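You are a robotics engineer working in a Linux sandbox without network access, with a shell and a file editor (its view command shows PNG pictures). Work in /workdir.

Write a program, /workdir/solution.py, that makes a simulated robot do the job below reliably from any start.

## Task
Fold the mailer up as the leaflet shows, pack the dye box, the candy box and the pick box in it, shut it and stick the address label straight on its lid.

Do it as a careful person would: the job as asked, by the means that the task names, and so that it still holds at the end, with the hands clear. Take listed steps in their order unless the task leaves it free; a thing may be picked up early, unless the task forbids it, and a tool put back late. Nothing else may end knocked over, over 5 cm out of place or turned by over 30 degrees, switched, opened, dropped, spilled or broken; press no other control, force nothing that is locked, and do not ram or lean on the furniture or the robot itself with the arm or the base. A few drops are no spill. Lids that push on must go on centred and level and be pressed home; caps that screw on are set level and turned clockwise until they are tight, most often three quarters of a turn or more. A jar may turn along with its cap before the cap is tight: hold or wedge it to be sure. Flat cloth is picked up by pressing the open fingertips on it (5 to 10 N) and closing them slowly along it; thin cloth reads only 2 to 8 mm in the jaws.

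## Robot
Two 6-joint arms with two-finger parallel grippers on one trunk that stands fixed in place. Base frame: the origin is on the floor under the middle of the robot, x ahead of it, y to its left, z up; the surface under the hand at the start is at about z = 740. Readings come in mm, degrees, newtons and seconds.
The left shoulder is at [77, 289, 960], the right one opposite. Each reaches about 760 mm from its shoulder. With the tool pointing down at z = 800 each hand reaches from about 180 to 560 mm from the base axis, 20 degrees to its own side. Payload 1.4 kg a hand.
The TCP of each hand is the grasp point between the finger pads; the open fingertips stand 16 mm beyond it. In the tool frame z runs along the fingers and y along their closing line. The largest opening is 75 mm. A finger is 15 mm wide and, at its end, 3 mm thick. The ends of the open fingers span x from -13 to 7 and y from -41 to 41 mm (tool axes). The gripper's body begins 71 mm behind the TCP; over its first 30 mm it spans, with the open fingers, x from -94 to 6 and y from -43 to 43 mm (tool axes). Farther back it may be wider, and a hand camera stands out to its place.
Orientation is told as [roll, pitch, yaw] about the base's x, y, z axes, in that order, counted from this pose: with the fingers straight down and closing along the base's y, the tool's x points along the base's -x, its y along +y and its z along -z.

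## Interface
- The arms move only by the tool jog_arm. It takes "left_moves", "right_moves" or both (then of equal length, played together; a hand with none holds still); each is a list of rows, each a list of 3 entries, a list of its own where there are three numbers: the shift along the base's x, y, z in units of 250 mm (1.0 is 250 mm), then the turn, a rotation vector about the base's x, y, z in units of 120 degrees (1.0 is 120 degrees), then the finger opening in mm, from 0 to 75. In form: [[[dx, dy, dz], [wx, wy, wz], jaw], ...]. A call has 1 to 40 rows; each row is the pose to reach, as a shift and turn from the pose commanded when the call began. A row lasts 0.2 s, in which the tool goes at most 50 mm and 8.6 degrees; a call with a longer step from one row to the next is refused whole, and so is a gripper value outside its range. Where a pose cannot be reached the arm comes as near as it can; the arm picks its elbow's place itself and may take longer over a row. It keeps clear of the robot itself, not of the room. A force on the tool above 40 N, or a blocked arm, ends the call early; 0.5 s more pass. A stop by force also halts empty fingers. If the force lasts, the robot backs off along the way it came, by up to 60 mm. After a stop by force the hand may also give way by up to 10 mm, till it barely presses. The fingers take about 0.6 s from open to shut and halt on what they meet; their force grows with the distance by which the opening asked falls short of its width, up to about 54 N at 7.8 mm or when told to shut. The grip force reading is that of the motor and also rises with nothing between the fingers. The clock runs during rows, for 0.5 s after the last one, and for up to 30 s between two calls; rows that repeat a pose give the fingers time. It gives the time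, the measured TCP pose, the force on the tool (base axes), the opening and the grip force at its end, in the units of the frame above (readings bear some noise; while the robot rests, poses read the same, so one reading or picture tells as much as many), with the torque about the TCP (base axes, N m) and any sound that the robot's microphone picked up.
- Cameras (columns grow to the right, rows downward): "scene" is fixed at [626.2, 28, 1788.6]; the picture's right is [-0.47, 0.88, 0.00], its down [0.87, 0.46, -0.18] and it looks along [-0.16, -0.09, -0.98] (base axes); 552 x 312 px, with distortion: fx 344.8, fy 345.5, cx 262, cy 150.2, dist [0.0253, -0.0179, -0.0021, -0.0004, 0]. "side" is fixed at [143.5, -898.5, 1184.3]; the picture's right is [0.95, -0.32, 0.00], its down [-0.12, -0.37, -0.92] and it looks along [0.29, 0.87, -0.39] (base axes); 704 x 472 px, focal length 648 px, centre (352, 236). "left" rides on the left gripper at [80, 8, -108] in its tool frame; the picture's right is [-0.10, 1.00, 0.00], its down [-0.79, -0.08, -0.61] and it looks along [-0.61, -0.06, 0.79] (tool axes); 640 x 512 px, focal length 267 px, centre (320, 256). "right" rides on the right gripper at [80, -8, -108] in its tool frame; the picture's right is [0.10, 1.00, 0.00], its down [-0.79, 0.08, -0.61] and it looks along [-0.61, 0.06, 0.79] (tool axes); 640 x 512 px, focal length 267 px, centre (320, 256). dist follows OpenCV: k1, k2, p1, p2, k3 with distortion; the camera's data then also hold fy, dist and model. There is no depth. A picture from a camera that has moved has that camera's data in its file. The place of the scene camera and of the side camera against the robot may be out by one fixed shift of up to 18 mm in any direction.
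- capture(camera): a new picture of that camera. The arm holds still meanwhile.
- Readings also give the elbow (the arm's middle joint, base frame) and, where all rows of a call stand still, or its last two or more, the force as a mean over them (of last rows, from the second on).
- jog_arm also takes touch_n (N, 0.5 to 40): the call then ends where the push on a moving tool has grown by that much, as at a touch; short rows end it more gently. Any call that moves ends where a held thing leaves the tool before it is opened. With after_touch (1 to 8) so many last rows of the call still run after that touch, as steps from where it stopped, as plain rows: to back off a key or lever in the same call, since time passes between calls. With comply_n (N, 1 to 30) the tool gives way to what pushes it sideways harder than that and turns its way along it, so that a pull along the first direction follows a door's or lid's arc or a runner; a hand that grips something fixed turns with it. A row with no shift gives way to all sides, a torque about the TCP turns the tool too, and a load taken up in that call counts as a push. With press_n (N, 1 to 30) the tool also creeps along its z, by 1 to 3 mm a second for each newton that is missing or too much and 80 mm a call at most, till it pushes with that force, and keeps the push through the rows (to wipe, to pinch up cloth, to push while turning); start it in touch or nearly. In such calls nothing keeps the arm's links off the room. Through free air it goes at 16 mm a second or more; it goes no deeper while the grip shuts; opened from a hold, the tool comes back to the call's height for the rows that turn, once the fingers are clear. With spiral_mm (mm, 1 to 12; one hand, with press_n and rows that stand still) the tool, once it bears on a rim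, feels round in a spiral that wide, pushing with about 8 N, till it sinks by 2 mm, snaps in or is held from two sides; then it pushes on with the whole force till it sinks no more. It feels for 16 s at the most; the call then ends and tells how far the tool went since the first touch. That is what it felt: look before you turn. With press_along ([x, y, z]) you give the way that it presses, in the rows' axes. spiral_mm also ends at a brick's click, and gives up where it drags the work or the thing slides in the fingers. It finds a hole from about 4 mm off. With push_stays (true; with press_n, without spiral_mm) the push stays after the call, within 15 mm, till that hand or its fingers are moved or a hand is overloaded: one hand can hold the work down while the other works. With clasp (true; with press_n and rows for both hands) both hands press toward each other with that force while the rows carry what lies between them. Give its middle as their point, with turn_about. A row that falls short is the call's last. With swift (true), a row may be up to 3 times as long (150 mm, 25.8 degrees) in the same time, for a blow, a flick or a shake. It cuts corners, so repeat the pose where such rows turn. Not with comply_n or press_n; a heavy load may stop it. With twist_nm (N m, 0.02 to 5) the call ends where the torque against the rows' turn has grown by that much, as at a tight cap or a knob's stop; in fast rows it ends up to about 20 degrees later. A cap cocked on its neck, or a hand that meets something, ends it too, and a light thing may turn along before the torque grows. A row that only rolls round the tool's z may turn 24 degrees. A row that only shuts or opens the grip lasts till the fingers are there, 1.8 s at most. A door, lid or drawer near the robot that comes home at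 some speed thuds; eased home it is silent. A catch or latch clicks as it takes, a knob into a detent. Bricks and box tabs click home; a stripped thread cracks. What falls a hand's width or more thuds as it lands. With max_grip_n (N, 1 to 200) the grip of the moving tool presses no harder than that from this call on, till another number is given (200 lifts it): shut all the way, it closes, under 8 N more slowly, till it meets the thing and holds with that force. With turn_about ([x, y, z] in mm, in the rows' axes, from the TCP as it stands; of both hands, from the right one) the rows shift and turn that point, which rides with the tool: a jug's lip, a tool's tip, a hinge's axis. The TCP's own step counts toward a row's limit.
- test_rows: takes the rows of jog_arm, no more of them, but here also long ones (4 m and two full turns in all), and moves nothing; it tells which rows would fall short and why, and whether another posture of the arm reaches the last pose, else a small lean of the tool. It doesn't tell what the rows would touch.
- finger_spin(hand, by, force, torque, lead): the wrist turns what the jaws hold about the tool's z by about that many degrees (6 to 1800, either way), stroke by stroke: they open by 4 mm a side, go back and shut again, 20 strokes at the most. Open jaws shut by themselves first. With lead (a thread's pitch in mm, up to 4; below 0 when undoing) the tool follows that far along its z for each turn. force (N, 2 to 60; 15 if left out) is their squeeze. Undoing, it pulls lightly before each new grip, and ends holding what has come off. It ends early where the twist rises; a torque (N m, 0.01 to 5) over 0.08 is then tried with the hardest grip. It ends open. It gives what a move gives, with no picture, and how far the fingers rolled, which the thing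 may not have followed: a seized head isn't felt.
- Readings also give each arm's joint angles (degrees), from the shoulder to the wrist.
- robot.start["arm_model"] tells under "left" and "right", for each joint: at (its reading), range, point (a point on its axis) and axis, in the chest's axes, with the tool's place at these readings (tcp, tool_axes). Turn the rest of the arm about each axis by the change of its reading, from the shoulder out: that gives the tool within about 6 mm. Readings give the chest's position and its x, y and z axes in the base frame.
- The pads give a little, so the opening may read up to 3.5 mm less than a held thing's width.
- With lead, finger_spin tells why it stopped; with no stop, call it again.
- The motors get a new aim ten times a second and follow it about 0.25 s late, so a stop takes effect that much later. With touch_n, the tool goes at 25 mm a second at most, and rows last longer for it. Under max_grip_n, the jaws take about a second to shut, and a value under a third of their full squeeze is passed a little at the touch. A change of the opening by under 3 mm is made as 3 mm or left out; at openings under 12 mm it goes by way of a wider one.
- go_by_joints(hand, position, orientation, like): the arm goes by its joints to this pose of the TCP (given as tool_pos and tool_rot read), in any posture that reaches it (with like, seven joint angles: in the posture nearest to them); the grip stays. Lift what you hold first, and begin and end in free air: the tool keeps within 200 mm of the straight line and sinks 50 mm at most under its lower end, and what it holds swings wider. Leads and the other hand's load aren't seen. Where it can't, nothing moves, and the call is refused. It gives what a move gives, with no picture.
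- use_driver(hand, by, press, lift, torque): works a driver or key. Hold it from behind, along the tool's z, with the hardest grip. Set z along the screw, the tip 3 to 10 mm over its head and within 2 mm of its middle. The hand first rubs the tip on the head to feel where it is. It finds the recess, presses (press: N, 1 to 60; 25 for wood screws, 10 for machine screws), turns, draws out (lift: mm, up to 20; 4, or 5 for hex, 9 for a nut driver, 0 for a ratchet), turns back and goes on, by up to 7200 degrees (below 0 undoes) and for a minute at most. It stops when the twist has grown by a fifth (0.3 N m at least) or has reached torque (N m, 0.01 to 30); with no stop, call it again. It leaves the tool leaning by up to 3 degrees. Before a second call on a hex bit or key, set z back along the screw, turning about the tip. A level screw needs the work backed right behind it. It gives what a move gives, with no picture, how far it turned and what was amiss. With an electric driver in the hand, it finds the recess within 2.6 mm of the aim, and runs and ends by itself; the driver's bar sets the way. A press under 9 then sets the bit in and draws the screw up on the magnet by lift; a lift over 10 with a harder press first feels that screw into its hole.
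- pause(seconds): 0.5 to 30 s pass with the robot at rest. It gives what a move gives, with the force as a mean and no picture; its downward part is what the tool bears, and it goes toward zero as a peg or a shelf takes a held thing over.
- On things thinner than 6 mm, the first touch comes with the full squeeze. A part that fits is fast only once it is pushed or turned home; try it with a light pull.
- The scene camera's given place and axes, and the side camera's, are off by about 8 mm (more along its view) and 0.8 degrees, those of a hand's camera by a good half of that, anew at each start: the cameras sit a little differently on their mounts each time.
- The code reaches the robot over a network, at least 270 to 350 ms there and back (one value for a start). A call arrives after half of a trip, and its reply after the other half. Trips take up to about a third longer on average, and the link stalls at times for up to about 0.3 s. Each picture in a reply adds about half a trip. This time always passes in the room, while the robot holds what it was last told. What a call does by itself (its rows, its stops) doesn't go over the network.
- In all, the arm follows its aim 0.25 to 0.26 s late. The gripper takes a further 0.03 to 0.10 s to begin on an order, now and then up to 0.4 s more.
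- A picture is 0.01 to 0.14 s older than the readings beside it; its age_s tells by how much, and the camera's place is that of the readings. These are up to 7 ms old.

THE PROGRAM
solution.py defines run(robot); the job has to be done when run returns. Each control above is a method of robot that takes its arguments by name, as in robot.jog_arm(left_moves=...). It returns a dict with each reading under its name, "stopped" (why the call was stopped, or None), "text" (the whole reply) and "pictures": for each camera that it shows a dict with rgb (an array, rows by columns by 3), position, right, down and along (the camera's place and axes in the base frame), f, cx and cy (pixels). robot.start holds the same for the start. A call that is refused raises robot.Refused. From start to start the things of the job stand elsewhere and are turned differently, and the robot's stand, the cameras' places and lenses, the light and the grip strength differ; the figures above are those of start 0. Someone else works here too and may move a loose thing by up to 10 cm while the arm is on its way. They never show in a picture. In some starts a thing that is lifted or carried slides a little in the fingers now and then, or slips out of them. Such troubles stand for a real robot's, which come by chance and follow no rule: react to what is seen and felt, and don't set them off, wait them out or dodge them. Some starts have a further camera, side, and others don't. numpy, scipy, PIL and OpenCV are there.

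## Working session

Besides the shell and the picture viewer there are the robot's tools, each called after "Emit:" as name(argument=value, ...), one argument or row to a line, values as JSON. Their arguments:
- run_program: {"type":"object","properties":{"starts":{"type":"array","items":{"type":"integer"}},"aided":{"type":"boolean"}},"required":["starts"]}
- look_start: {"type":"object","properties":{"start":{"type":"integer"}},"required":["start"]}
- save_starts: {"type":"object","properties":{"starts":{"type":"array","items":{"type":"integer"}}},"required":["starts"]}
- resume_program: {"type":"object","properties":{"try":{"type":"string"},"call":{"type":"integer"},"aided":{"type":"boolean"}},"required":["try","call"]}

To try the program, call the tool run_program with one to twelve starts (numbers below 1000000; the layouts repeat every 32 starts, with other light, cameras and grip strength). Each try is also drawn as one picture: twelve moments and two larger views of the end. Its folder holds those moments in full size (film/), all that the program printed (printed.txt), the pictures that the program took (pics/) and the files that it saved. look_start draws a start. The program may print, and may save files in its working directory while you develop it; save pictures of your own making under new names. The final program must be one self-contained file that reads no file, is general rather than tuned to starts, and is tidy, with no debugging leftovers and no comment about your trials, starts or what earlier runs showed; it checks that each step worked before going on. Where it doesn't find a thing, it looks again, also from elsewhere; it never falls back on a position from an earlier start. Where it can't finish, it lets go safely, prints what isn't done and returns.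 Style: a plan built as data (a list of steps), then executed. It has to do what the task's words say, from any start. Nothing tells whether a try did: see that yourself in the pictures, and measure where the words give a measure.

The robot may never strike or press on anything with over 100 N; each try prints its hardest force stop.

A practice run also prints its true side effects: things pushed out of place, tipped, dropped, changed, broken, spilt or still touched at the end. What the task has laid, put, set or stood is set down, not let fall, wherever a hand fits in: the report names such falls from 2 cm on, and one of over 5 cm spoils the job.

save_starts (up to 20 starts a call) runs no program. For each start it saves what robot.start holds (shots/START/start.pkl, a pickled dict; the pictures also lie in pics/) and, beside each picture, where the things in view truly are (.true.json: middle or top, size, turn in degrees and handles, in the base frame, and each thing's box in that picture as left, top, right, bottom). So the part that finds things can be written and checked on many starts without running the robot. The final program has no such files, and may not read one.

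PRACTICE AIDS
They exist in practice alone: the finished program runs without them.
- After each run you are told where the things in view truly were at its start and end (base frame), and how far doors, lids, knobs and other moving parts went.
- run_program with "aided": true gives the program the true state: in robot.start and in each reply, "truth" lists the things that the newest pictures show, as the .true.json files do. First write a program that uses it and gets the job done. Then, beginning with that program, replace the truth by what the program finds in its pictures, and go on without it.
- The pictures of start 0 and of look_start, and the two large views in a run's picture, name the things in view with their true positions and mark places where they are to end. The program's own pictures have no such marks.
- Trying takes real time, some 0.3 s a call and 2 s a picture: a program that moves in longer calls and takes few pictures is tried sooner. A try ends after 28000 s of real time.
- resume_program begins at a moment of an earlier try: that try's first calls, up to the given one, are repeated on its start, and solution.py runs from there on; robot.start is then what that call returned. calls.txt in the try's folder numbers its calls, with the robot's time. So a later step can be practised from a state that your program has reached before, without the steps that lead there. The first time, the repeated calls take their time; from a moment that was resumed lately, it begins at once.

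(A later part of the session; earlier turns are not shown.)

```bash
cd /workdir; cat rig.py ops.py ops2.py ops5.py ops6.py
```

```text
"""aided development rig: poses in the mailer frame"""
from kin import *
TIP=16.
SGN={'right':1,'left':-1}
BASE_R=np.array([[0,-1,0],[-1,0,0],[0,0,-1.]]).T
def orient(s,yaw=0,out=0,back=0): return rv([back,s*out,0])@Rz(s*yaw)@BASE_R
def pose(h,c,Q,u,v,z,yaw=0,out=0,back=0,jaw=0,f=0):
    """tip at (u,v,z), mirrored for the left hand; f=+1 means the outer (yaw 0) or rear (yaw 90) finger"""
    s=SGN[h];R=Q@orient(s,yaw,out,back)
    return A(c[0],c[1],740+6*abs(R[2,0]))+Q@A(s*u,v,z)-R@A(0,-s*f*jaw/2,TIP),R,jaw
class Rig(Dev):
    off=OFF28
    def look(s): s.c,s.Q=s.M()
    def w(s,h,*a,**k):
        p,R,j=pose(h,s.c,s.Q,*a,**k);return (*to_cmd(h,p,R,s.off[h]),j)
    def mv(s,h,*W,**kw):
        return s.go(**{h:[s.w(h,*x) for x in W]},**kw)
    def D(s,h,u,v,z): return s.Q@A(SGN[h]*u,v,z)
    def tip(s,h,f=0):
        p,R=to_true(h,s.pos(h),s.rot(h),s.off[h]);t=(p+R@A(0,-SGN[h]*f*s.jaw[h]/2,TIP)-A(*s.c[:2],740))@s.Q;t[0]*=SGN[h];return t
    def rel(s,h,d,**kw): return s.go(**{h:(s.cmd[h][0]+d,)},**kw)
    def touch(s,h,depth=35):
        s.resync(h);return s.rel(h,A(0,0,-depth),touch_n=4)
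    def land(s,h,u,v,*o,z=0,f=0):
        for dz in(-6,-11):
            s.mv(h,(u,v,z+dz,*o),v=30,hold=1);z0=s.tip(h,f)[2]
            if z0-z-dz>2.5: break
        return z0
    def wv(s,h,x,y,z,yaw,jaw):
        R=Rz(yaw)@R0;return (*to_cmd(h,A(x,y,740+z+TIP),R,s.off[h]),jaw)
    def anchor(s,h):
        p,R=s.pos(h),s.rot(h)
        r=s.r.go_by_joints(hand=h,position=p.tolist(),orientation=to_rpy(R).tolist(),like=s.last[h+'_joint angles']);s.note(r);s.cmd[h]=(p,R)
    def hold(s,h,u,v,*o,n=14):
        s.mv(h,(u,v,60,*o),(u,v,14,*o),hold=1);z0=s.land(h,u,v,*o,z=3);s.mv(h,(u,v,z0-n/2,*o),v=30)
    def up(s,h,dz=50,**kw):
        s.go(**{h:(s.cmd[h][0]+A(0,0,dz),)},v=120,hold=1,**kw)
    def say(s,tag,h=None,f=0):
        print(tag,'t=%.0f'%s.last['time'],*(['tip',s.tip(h,f).round().astype(int),'F',s.force(h).round().astype(int),'j%.1f'%s.last[h+'_opening']] if h else []),s.angles())
    def wf(s,h,a,F,fp=0):
        """waypoint with a push F (mailer frame, mirrored) at finger fp"""
        p,R,j=pose(h,s.c,s.Q,*a);at=p+R@A(0,-SGN[h]*fp*j/2,TIP)
        return (*to_cmd_f(h,p,R,s.off[h],s.D(h,*F),at),j)
    def ang(s,h):
        p,R=to_true(h,s.pos(h),s.rot(h),s.off[h]);z=R[:,2]@s.Q
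        return A(np.degrees(np.arctan2(-z[0]*SGN[h],-z[2])),np.degrees(np.arctan2(z[1],-z[2])))
    def push(s,h,f=0):
        p,R=s.pos(h),s.rot(h);F=est_force(h,*s.cmd[h],p,R,p+R@A(0,-SGN[h]*f*s.last[h+'_opening']/2,TIP))@s.Q;F[0]*=SGN[h];return F
    def say2(s,tag,h):
        j=s.jaw[h];s.jaw[h]=s.last[h+'_opening']
        I=lambda x:','.join('%.0f'%k for k in x);print(tag,'tips',I(s.tip(h,-1)),I(s.tip(h,1)),'lean',I(s.ang(h)),'P',I(s.push(h)),'F',I(s.force(h)),'j%.1f g%.0f'%(s.last[h+'_opening'],s.last[h+'_gripper_force']),s.angles());s.jaw[h]=j
    def settle(s,h,W,N):
        """lower onto something until the push is about N; W(dz) is the waypoint"""
        dz=3.
        for k in range(4):
            s.go(**{h:W(dz)},v=30,hold=1);P=-s.push(h)[2]-3
            if abs(P-N)<3: break
            dz+=np.clip((P-N)/4,-3,3)
        return dz
from rig import *
rad=np.radians
def cs(a): return A(np.cos(rad(a)),np.sin(rad(a)))
def other(h): return 'left' if h=='right' else 'right'
def drag(d,h,goal,yaw=-90):
    for k in range(3):
        d.look();e=A(*goal,0)-A(*d.c[:2],0)
        if np.linalg.norm(e)<8: break
        d.hold(h,20,30,0,0,0,70,n=8);d.rel(h,e*(1+12/np.linalg.norm(e)),v=40,hold=2);d.say('drag',h);d.up(h,30)
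    d.look()
def lift(d,h,at,L,top,o,I=20):
    """at(r,z) gives the tip place r out from the hinge; the edge is carried up by friction"""
    d.mv(h,(*at(L+10,60),*o),(*at(L+10,14),*o),hold=2);z0=d.land(h,*at(L+10,0)[:2],*o)
    d.mv(h,(*at(L+10,z0),*o),(*at(L+2-I,z0-.5),*o),v=25,hold=2);d.say(' edge',h)
    d.mv(h,*[(*at(L*cs(a)[0]+2-I*cs(a*.7)[0],z0+L*cs(a)[1]),*o) for a in np.linspace(0,top,8)],v=25,hold=1);d.say(' top',h)
    d.mv(h,(*at(L*cs(top)[0]+8,L*cs(top)[1]+4),*o),(*at(L+18,L*cs(top)[1]),*o),v=80);d.say(' free')
def push(d,h,at,L,top,o,z=8):
    r=L-13;a0=np.degrees(np.arcsin(z/r))
    d.mv(h,(*at(L+18,z+25),*o),(*at(L+12,z),*o),hold=1)
    d.mv(h,*[(*at(*(r*cs(a)+A(0,1.4))),*o) for a in np.arange(a0,top+1,(top-a0)/10)],v=40,hold=3);d.say(' over',h)
    d.mv(h,*[(*at(*((r+k)*cs(a))),*o) for a,k in((min(top-30,100),8),(min(top-45,70),20),(min(top-45,60),45))],v=80);d.say(' rest')
def hold_base(d,h,v=38): d.hold(h,122,v,0,-1.5,0,70,n=16);d.say('hold',h)
def front_lift(d):
    d.mv('right',(160,-100,160,60));d.mv('left',(60,45,150,90,20))
    d.hold('left',-15,45,90,20,0,0,n=18);d.cap('side');d.look()
    lift(d,'right',lambda r,z:(30,-59-r,z),69.5,70,lambda a:(90,8,a/3),I=22)
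    d.mv('right',(100,-130,130,90));d.up('left',100)
def front_over(d):
    h='right';o=(90,15,0,0,0)
    d.mv(h,(88,-135,80,*o),(88,-135,25,*o),hold=1)
    d.mv(h,*[(88,v,z,*o) for v,z in((-118,28),(-103,38),(-80,46),(-60,48),(-40,46),(-19,32))],v=50,hold=4);d.say('front over',h,-1)
    d.mv(h,(88,-45,55,*o),(88,-85,60,*o),(88,-90,110,*o),v=80,hold=1);d.say('front rest')
def front_ear(d,h):
    W=[(100+r*np.cos(rad(a)),-63+r*np.sin(rad(a)),z,y) for a,r,z,y in((-50,55,42,-30),(-10,38,42,-30),(30,36,42,-20),(60,36,42,-10),(90,36,42,0),(120,36,42,15),(140,36,42,30))]
    d.mv(h,(*W[0][:2],110,W[0][3]),W[0]);d.mv(h,*W[1:],v=50,hold=3);d.say('ear over',h)
    d.mv(h,W[4],W[3],(*W[3][:2],110,0),v=80,hold=1);d.say('ear rest')
def side_lift(d,h):
    d.mv(h,(256,0,110));lift(d,h,lambda r,z:(173.3+r,0,z),74,80,lambda a:(0,a/5,0),I=18)
def move_box(d,h,name,to):
    t=d.T[name];x,y,_=t['centre'];mid=-SGN[h]*-45;yaw=(t['yaw']-mid+90)%180-90+mid
    d.go(**{h:[d.wv(h,x,y,80,yaw,74),d.wv(h,x,y,25,yaw,74)]},hold=1);d.go(**{h:d.wv(h,x,y,4,yaw,74)},v=60,hold=1)
    d.go(**{h:(None,None,0)},hold=3,max_grip_n=20);d.say('grip',h)
    d.go(**{h:[d.wv(h,x,y,50,yaw,0),d.wv(h,*to[:2],50,to[2],0)]});d.go(**{h:d.wv(h,*to[:2],3,to[2],0)},v=50,hold=1)
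    d.go(**{h:(None,None,74)},hold=2,max_grip_n=200);d.up(h,80);print(d.T[name])
def ear_lift(d,h,sv,top=100):
    at=lambda r,z:(100+r,sv*88,z);b=-8*(sv<0)
    d.mv(h,(165,sv*88,110));lift(d,h,at,53.5,52,(0,0,b));push(d,h,at,53.5,top,(0,25,b))
def ear_raise(d,h,sv,top,ear=62,r=45,n=30):
    """pinch the standing ear and swing its wall up"""
    e=rad(ear);u=100+n*np.cos(e);nn=n*np.sin(e);lean=90-ear
    P=lambda a,j:(u,sv*(59+r*cs(a)[0]-nn*cs(a)[1]),1.4+r*cs(a)[1]+nn*cs(a)[0],0,lean,(-8-.3*a) if sv<0 else .5*a,j)
    p=P(0,44);d.mv(h,(u+25,p[1],100,*p[3:]),(u+12,*p[1:]),hold=1);d.say(' around',h)
    d.mv(h,P(0,0),v=20,hold=4,max_grip_n=8);d.say(' pinched',h)
    d.mv(h,*[P(a,0) for a in np.linspace(0,top,8)],v=30,hold=2);d.say(' raised',h)
    return P(top,0)
def front_stroke(d,h,u,top,out=0,N=20,b=3,g=14):
    d.mv(h,(u,-130,60,90,out,b,75,-1),(u,-130,12,90,out,b,75,-1),hold=1)
    def W(v0,a,N,fp,j=75,jj=75,dz=0):
        p,R,_=d.wf(h,(u,v0,2.8+dz,90,out,-a,jj,1),(0,0,-N),fp);return p,R,j
    dz=d.settle(h,lambda dz:W(-54,-b,N,0,dz=dz-1),N)-1
    d.go(**{h:W(-56,-b,N,0,55,70,dz)},hold=5,max_grip_n=g);d.say2('squeezed',h)
    d.go(**{h:[W(-56,a,N,1,55,70,dz) for a in np.linspace(-b,top,9)]},w=20,hold=1);d.say2('turned',h)
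    d.go(**{h:[W(-56,a,N*.6,1,55,70,dz) for a in np.linspace(top,top*.4,4)]},w=30,hold=0)
    d.go(**{h:W(-56,top*.4,N*.5,1,75,75,dz)},hold=2,max_grip_n=200);d.up(h,40);d.cap('side');d.look();print(d.angles())
def front_fork(d,h,u,a0,out=0,b=2,last=-30):
    depth=69.5*cs(a0)[1]
    def P(a,b):
        al=rad(max(0,90-a-b));j=depth*np.tan(al)+2.8/np.cos(al)
        return A(-59,1.4)+69.5*A(-cs(a)[0],cs(a)[1])+depth*A(cs(b)[1],-cs(b)[0])-1.4*cs(b),min(j,69)
    def W(a,b,N=0,jaw=0,dz=0):
        E,j=P(a,b);p,R,_=d.wf(h,(u,E[0]+4,E[1]+dz,90,out*np.clip((a-90)/(-last),0,1),b,j,-1),(0,0,-N),1);return p,R,jaw
    d.mv(h,(u,-129,70,90,0,b,75,-1),(u,-129,15,90,0,b,75,-1),hold=1)
    dz=d.settle(h,lambda dz:W(a0,b,6,75,dz),6);d.say2('around',h)
    d.go(**{h:W(a0,b,6,0,dz)},hold=4,max_grip_n=30);d.say2('fork',h)
    a1=a0
    for a in np.linspace(a0,90-b,5)[1:]:
        d.go(**{h:[W(x,b,3) for x in np.linspace(a1,a,4)[1:]]},v=30,hold=1);d.say2('fork %d'%a,h);a1=a
    d.go(**{h:W(90-b,b,3)},hold=3,max_grip_n=200);d.say2('firm',h)
    for a in(105,90-last):
        d.go(**{h:[W(a-8,98-a,3),W(a,90-a,3)]},v=30,w=20,hold=1);d.say2('twist %d'%a,h)
from rig import *
from ops import drag,move_box,cs,rad,other
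def see(d,tag=''):
    d.cap('side');a=d.angles();d.cap('scene');d.look()
    o={k:t['now'] for k,t in d.T.items() if 'now' in t and abs(t['now'])>2}
    m=d.T['mailer'];print('  >',tag,'t=%.0f M%s %s t%s'%(d.last['time'],m['centre'][:2],m['yaw'],m['tilt']),' '.join(sorted(''.join(w[0] for w in k.split()[1:]).upper()+('w' if 'wing' in k else '')+'=%.0f'%x for k,x in o.items())))
def now(d,k): return d.T.get('mailer '+k,{'now':0})['now']
def stroke(d,h,at,top,N=20,g=11,tilts=(3,4.2,1.8,5)):
    """at(r,z,a) gives pose arguments (u,v,z,yaw,out,back) of the pressing finger r out from its hinge, turned by a; at.f is that finger"""
    def W(r,a,N,fp,j=75,jj=75,z=2.8):
        p,R,_=d.wf(h,(*at(r,z,a),jj,at.f),np.array(at.push)*N*.25*(fp>0)+A(0,0,-N),fp*at.f);return p,R,j
    r0=at.L-75+at.gap;r1=r0+2;jj=70
    for b in tilts:
        d.go(**{h:[W(r0,-b,0,0,z=60),W(r0,-b,0,0,z=16)]},hold=1)
        z=1.8+d.settle(h,lambda dz:W(r0,-b,N,0,z=1.8+dz),N)
        d.go(**{h:W(r1,-b,N,0,55,jj,z)},hold=5,max_grip_n=g);d.say2('squeezed',h)
        d.go(**{h:[W(r1,a,N,1,55,jj,z) for a in np.linspace(-b,top,9)]},w=20,hold=1);d.say2('turned',h)
        ok=d.last[h+'_opening']>58 and d.last[h+'_gripper_force']>4
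        d.go(**{h:[W(r1,a,N*.6,1,55,jj,z) for a in np.linspace(top,top*.4,4)]},w=30)
        d.go(**{h:W(r1,top*.4,N*.4,1,75,75,z)},hold=2,max_grip_n=200)
        d.go(**{h:(d.cmd[h][0]-50*d.cmd[h][1][:,2],)},v=120,hold=1);see(d)
        if ok: return True
def site(f,L,gap,push,fn): fn.f,fn.L,fn.gap,fn.push=f,L,gap,push;return fn
FRONT=site(1,69.5,.5,(0,1,0),lambda r,z,a:(75,-59-r,z,90,8,-a))
BACK=site(-1,66.5,4.5,(0,-1,0),lambda r,z,a:(117,59+r,z,90,8,a))
SIDE_=site(-1,74,2,(-1,0,0),lambda r,z,a:(173.3+r,0,z,0,-a,0))
def front_twist(d,h,u=75,out=20,top=50,xc=340):
    def W(v,z,b,j,N=0,dv=0,jc=None):
        p,R,_=d.wf(h,(u,v+dv,z,90,out,b,max(j,3),1),(0,0,-N),1);return p,R,j if jc is None else jc
    d.go(**{h:[W(-54,70,2,75),W(-54,18,2,75)]},hold=1)
    z=3+d.settle(h,lambda dz:W(-54,3+dz,2,75,4),4);d.say2('around',h)
    d.go(**{h:W(-59,z+1,2,62,4,jc=0)},v=30,hold=4,max_grip_n=12);d.say2('touch',h)
    d.go(**{h:[W(-61,z+6,1,45,4,jc=0),W(-63,z+14,0,25,4,jc=0),W(-59,z+16,0,3,2,jc=0)]},v=12,hold=2,max_grip_n=28);d.say2('forked',h)
    d.go(**{h:W(-58,z+5,0,0,2)},v=15,hold=1,max_grip_n=12);d.say2('seated',h)
    d.go(**{h:W(-58,z+7,0,0,0)},hold=2,max_grip_n=200)
    dv=min(0,xc-d.c[0]);d.go(**{h:W(-58,z+7,0,0,0,dv)},v=50);r=z+4
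    H=lambda a:W(-59+r*cs(a)[1]+1.4*cs(a)[0],3+r*cs(a)[0],-a,0,0,dv)
    d.go(**{h:[H(a) for a in np.linspace(0,top,7)]},w=20,hold=2);d.say2('twisted',h);d.cap('side');print(d.angles())
    d.go(**{h:[H(a) for a in np.linspace(top,-8,7)]},w=30);d.go(**{h:W(-60,z+7,8,0,0)},v=50,hold=1)
    d.go(**{h:W(-47,z+8,4,30)},hold=3);d.up(h,90);see(d)
def hold(d,h,u=62,v=-10,N=18,o=(0,0,0,70)):
    W=lambda z,N:d.wf(h,(u,v,z,*o,0),(0,0,-N),0)
    d.go(**{h:[W(110,0),W(16,0)]},hold=1);d.settle(h,lambda dz:W(2+dz,N),N);d.cap('side');d.look()
def sweep(d,h,W,v=40,hold=3): d.mv(h,*W,v=v,hold=hold)
def back_ear(d,h):
    from ops import lift
    at=lambda r,z:(100+r,88,z);b=8
    d.mv(h,(165,88,110,0,0,b));lift(d,h,at,53.5,52,(0,0,b));d.cap('side');d.look()
    r=40;P=lambda a,r,out:(100+r*cs(a)[0],88,1.4+r*cs(a)[1],0,out,b+4)
    d.mv(h,(175,88,30,0,28,b),(168,88,5,0,28,b),hold=1)
    d.mv(h,*[P(a,r,28-a/10) for a in np.arange(10,151,14)],v=40,hold=3);d.say2('over',h)
    d.mv(h,P(110,48,15),P(75,60,15),P(70,110,5),v=80);see(d)
from ops4 import *
DOWN=[0,0,-1]
def swing(d,h,W,ts,N,**k):
    off=d.cmd[h][0]-W(ts[0])[0];off[:2]=0
    return d.go(**{h:[(W(t)[0]+off,*W(t)[1:]) for t in ts[1:]]},w=25,v=60,press_n=N,press_along=DOWN,**k)
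def leave(d,h,jaw=24,by=90):
    d.go(**{h:(None,None,jaw)},hold=3);d.go(**{h:(d.cmd[h][0]-by*d.cmd[h][1][:,2],)},v=150,hold=1);d.anchor(h)
def over(d,h,key,W,top=147,N=12):
    t0=now(d,key);go=lambda W,**k:d.go(**{h:W},**k)
    go([W(90,30,140),W(t0,30,90)]);go(W(t0,30),v=80,hold=1);go(W(t0),hold=4,max_grip_n=200)
    swing(d,h,W,np.linspace(t0,top,9),N,hold=6);brief(d,'top',h)
    swing(d,h,W,np.linspace(top,82,6),N*.6);leave(d,h);see(d)
def front_over(d,h,u=70,out=35):
    def W(t,j=0,r=26): return wp(d,h,A(u+(r-26)*np.tan(rad(out))*.6,-59,1.4)+Rx(90-t)@A(0,0,r),Rx(90-t)@Ry(out)@Rz(90)@BASE_R,j)
    over(d,h,'front wall',W,N=14)
def ear_over(d,h,back=20):
    def W(t,j=0,r=22): return wp(d,h,A(100,88-(r-22)*np.tan(rad(back))*.6,1.4)+Ry(90-t)@A(0,0,r),Ry(90-t)@Rx(back)@BASE_R,j)
    over(d,h,h+' back ear',W,top=144,N=8)
def front_ear(d,h,top=140,z=28,r=44):
    t=now(d,'front wall')
    def W(e,r=r,z=z):
        q=A(100,-59,1.4)+Rx(90-t)@A(r*cs(e)[0]+7*cs(e)[1],r*cs(e)[1]-7*cs(e)[0],z)
        return wp(d,h,q,Ry(5)@Rz(-50)@BASE_R,0)
    go=lambda W,**k:d.go(**{h:W},**k)
    go([W(-25,50,120),W(-25,50,z+10)]);go([W(e) for e in np.linspace(-10,top,11)],v=50,hold=5);brief(d,'ear',h)
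    go([W(e) for e in(110,85,60)]+[W(55,50,120)],v=90,hold=1);see(d)
def back_wall(d,h,l0,t1,a=34,b=22,keep=False,N=10):
    t0=now(d,'back wall');e0=now(d,h+' back ear')
    def W(t,j=0,b=b):
        e=e0+(90-e0)*min(1,(t-t0)/30)
        return wp(d,h,A(0,59,1.4)+Rx(t)@A(100+b*cs(e)[0],a,b*cs(e)[1]),Rx(t)@Ry(90-e)@Rx(l0-t0)@BASE_R,j)
    go=lambda W,**k:d.go(**{h:W},**k)
    p=W(t0,30);go([(p[0]-k*p[1][:,2],*p[1:]) for k in(110,55)]);go(p,v=80,hold=1);go(W(t0),hold=4,max_grip_n=200);brief(d,'pinch',h)
    swing(d,h,W,np.linspace(t0,t1,9),N,hold=5,**({'push_stays':True} if keep else {}));brief(d,'up',h)
    if keep: return
    swing(d,h,W,np.linspace(t1,.64*(t1-20),5),N*.6);leave(d,h,by=70);see(d)
def away(d,h): d.go(**{h:[(d.cmd[h][0]*A(1,1,0)+A(0,0,max(d.cmd[h][0][2],900)),),d.wv(h,330,-340*SGN[h],170,0,0)]})
def carry(d,h,x,y,yaw=-90,u=30):
    t0=now(d,'front wall');t1=max(t0,70)
    def W(t,j=0,r=30,dz=0): return wp(d,h,A(u,-59,1.4+dz)+Rx(90-t)@A(0,0,r),Rx(90-t)@Ry(10)@Rz(90)@BASE_R,j)
    go=lambda W,**k:d.go(**{h:W},**k)
    go([W(90,30,140),W(t0,30,90)]);go(W(t0,30),v=80,hold=1);go(W(t0),hold=4,max_grip_n=200);go(W(t0,dz=3))
    d.c,d.Q=A(x,y,741),Rz(yaw);go([W(t0,dz=3),W(t0)],v=80,w=20,hold=1);leave(d,h);see(d,'carried')
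from ops5 import *
class Site:
    """a free panel that lies flat: hinge point, outward direction, length, the hand's pose over it"""
    def __init__(s,key,at,n,L,R,f,gap,g,N):
        s.key,s.at,s.n,s.L,s.R,s.f,s.gap,s.g,s.N=key,A(*at,0),A(*n,0),L,R,f,gap,g,N;s.ax=np.cross(s.n,A(0,0,1))
    def turn(s,a): return rv(s.ax*a)
def S_front(h,u=50,out=10): return Site('front wall',(u,-59),(0,-1),69.5,Ry(out)@Rz(90)@BASE_R,1,3,11,22)
def S_ear(h,back=25): return Site(h+' back ear',(100,92),(1,0),53.5,Rx(back)@BASE_R,-1,9,5.5,18)
def S_side(h,back=10): return Site(h+' inner wall',(180.1,0),(1,0),67.2,Rx(back)@BASE_R,-1,4.5,7,18)
def lowest(R): return 6*abs(R[2,0])
def stroke(d,h,S,top,last,b=3):
    a0=now(d,S.key);N=S.N;span=S.L*cs(a0)[0];r0=-min(9,S.gap+(S.L-span)*.6);J=min(75,span-r0+7)
    def W(a,j,N=0,jc=None,z=2.8,r=r0):
        R=S.turn(a)@S.R;return wp(d,h,S.at+S.n*r+A(0,0,z+lowest(R)),R,j,-S.n*N*.2*(a>0)-A(0,0,N),S.f,jc)
    go=lambda W,**k:d.go(**{h:W},**k);jaw=lambda:d.last[h+'_opening'];flat=a0<6
    if not flat: b=1.5
    def Wl(j,N,jc=None,z=2.8):
        if not flat: return W(-b,j,N,jc,z)
        R=S.turn(-b)@S.R;return wp(d,h,S.at+S.n*r0+A(0,0,z+lowest(R))-R@A(0,-S.f*j/2,0),R,j,(0,0,-N),0,jc)
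    go([W(-b,J,z=80),W(-b,J,z=16)],hold=1)
    z=1.8+d.settle(h,lambda dz:Wl(J,N,z=1.8+dz),N)
    jc=S.L-15 if flat else 0
    j=span-r0;go(Wl(j,N,jc,z),hold=8,max_grip_n=S.g*(1.6 if a0>30 else 1));j=jaw();log='b%.1f z%.1f j%.0f'%(b,z,j)
    if j>span-8:
        go([W(a,j,N,jc,z) for a in np.linspace(-b,top,9)],w=20,hold=1);j=jaw();log+=' j%.0f'%j
        if flat or j>S.L*.6:
            go(W(top,min(75,j+12),N*.3,None,z),hold=2,max_grip_n=200);go(W(top*.6,75,0,z=35));go(W(0,75,0,z=90));see(d,log);return False
    elif flat: go((None,None,J),hold=2,max_grip_n=200);d.up(h,70);see(d,log);return False
    go(W(0,3,8,0,z+1,-1.4),hold=4,max_grip_n=200)
    go([W(a,3,N*.6,0,z+1+a/30,-1.4) for a in np.linspace(0,last,9)],w=20,hold=3)
    go([W(a,3,2,0,z+2,-1.4) for a in np.linspace(last,-10,5)],w=40)
    go(W(-10,24,0,24,z+5,-10),hold=3);go(W(-5,24,0,24,z+90,5));see(d,log+' pinch');return True
def fold(d,h,S,goal,top=44,last=25,n=8):
    tilts=[3,4.2,1.8,5.4,.6,3,3,3]
    for k in range(n):
        if now(d,S.key)>goal: return
        stroke(d,h,S,top,last,tilts[k])
def over(d,h,S,r,top=0,N=12,to=None):
    """pinch the standing panel, bend it over, carry the blank"""
    t0=now(d,S.key);go=lambda W,**k:d.go(**{h:W},**k)
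    def W(t,j=0,out=0,dz=0):
        R=S.turn(t-90)@S.R;return wp(d,h,S.at+A(0,0,1.4+dz)+S.turn(t)@S.n*r-out*R[:,2],R,j)
    go([W(max(t0,80),30,110),W(t0,30,65)]);go(W(t0,30),v=80,hold=1);go(W(t0),hold=4,max_grip_n=200)
    if top:
        swing(d,h,W,np.linspace(t0,top,9),N,hold=6);brief(d,'top',h);t0=.64*(top-20)
        swing(d,h,W,np.linspace(top,t0,6),N*.6)
    if to:
        d.go(**{h:(d.cmd[h][0]+A(0,0,12),)},v=50,hold=1);d.anchor(h);d.c,d.Q=A(*to[:2],741),Rz(to[2]);go([W(t0,dz=5),W(t0,dz=1)],v=80,w=20,hold=1)
    leave(d,h);see(d)
def over(d,h,S,r,top=0,N=12,to=None,at=None):
    t0=now(d,S.key);go=lambda W,**k:d.go(**{h:W},**k)
    def W(t,j=0,out=0,dz=0):
        R=S.turn(t-90)@S.R;return wp(d,h,S.at+A(0,0,1.4+dz)+S.turn(t)@S.n*r-out*R[:,2],R,j)
    def carry(to,t):
        d.c,d.Q=A(*to[:2],741),Rz(to[2]);go([W(t,dz=4),W(t,dz=1)],v=80,w=20,hold=1)
    t1=min(t0+6,max(t0,80));z=A(0,0,50)
    p=W(t1,40,55);go([(p[0]+z,*p[1:]),p],hold=1);go(W(t1,40),v=80,hold=1);go(W(t0),hold=4,max_grip_n=200)
    if d.last[h+'_opening']<1: print('missed');return
    if at: go(W(t0,dz=4));carry(at,t0)
    if top:
        swing(d,h,W,np.linspace(t0,top,9),N,hold=6);brief(d,'top',h);t0=.64*(top-20)
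        swing(d,h,W,np.linspace(top,t0,6),N*.6)
    if to:
        d.go(**{h:(d.cmd[h][0]+A(0,0,12),)},v=50,hold=1);d.anchor(h);carry(to,t0)
    leave(d,h);see(d)
def front_ear(d,h,top=140,z=28,r=44,dbg=False):
    t=now(d,'front wall')
    def W(e,r=r,z=z):
        q=A(100,-59,1.4)+Rx(90-t)@A(r*cs(e)[0]+7*cs(e)[1],r*cs(e)[1]-7*cs(e)[0],z)
        return wp(d,h,q,Ry(5)@Rz(-50)@BASE_R,0)
    go=lambda W,**k:d.go(**{h:W},**k)
    go([W(-25,50,120),W(-25,50,z+10)]);brief(d,'down',h)
    for e in np.linspace(-10,top,11): go(W(e),v=50);brief(d,'e%d'%e,h)
    for e in(110,85,60):go(W(e),v=90);brief(d,'e%d'%e,h)
    go(W(55,50,120),v=90,hold=1);see(d)
def front_ear(d,h,top=148,r=44):
    def W(e,r=r,z=None):
        z=np.interp(e,[90,150],[28,9]) if z is None else z
        q=A(100,-59,1.4)+Rx(6)@A(r*cs(e)[0]+7*cs(e)[1],r*cs(e)[1]-7*cs(e)[0],z)
        return wp(d,h,q,Ry(5)@Rz(-50)@BASE_R,0)
    go=lambda W,**k:d.go(**{h:W},**k)
    go([W(-30,50,120),W(-30,50,38)]);go([W(e) for e in np.linspace(-10,top,11)],v=50,hold=5);brief(d,'ear',h)
    go([W(e,z=9) for e in(120,95,70)]+[W(60,50,20),W(55,50,120)],v=90,hold=1);see(d)
def front_up(d,h):
    W=lambda v,z:wp(d,h,(80,v,z),Rx(12)@Rz(90)@BASE_R,0)
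    d.go(**{h:[W(-100,120),W(-100,45)]});d.go(**{h:W(-62,48)},v=50,hold=3);brief(d,'push',h);d.go(**{h:[W(-95,48),W(-95,120)]});see(d)
def back_wall(d,h,a=17,b=40,l0=-20,l1=40,end=88,N=16):
    e0=now(d,h+' back ear')
    def W(t,j=0,out=0):
        e=e0+(90-e0)*min(1,t/40);lean=np.interp(t,[0,45,90],[l0,l0+47,l1])
        R=Rx(t)@Ry(90-e)@Rx(lean-t)@BASE_R;c=A(0,59,1.4)+Rx(t)@A(100+b*cs(e)[0],a,b*cs(e)[1])
        return wp(d,h,c+(8-out)*R[:,2],R,j)
    go=lambda W,**k:d.go(**{h:W},**k)
    go([W(0,30,90),W(0,30,40)]);go(W(0,30),v=80,hold=1);go(W(0),hold=4,max_grip_n=200);brief(d,'pinch',h)
    swing(d,h,W,np.linspace(0,30,4),5);brief(d,'up',h)
    swing(d,h,W,np.linspace(30,60,4),N);brief(d,'up',h)
    swing(d,h,W,np.linspace(60,end,4),N,hold=8,push_stays=True);brief(d,'up',h)
```

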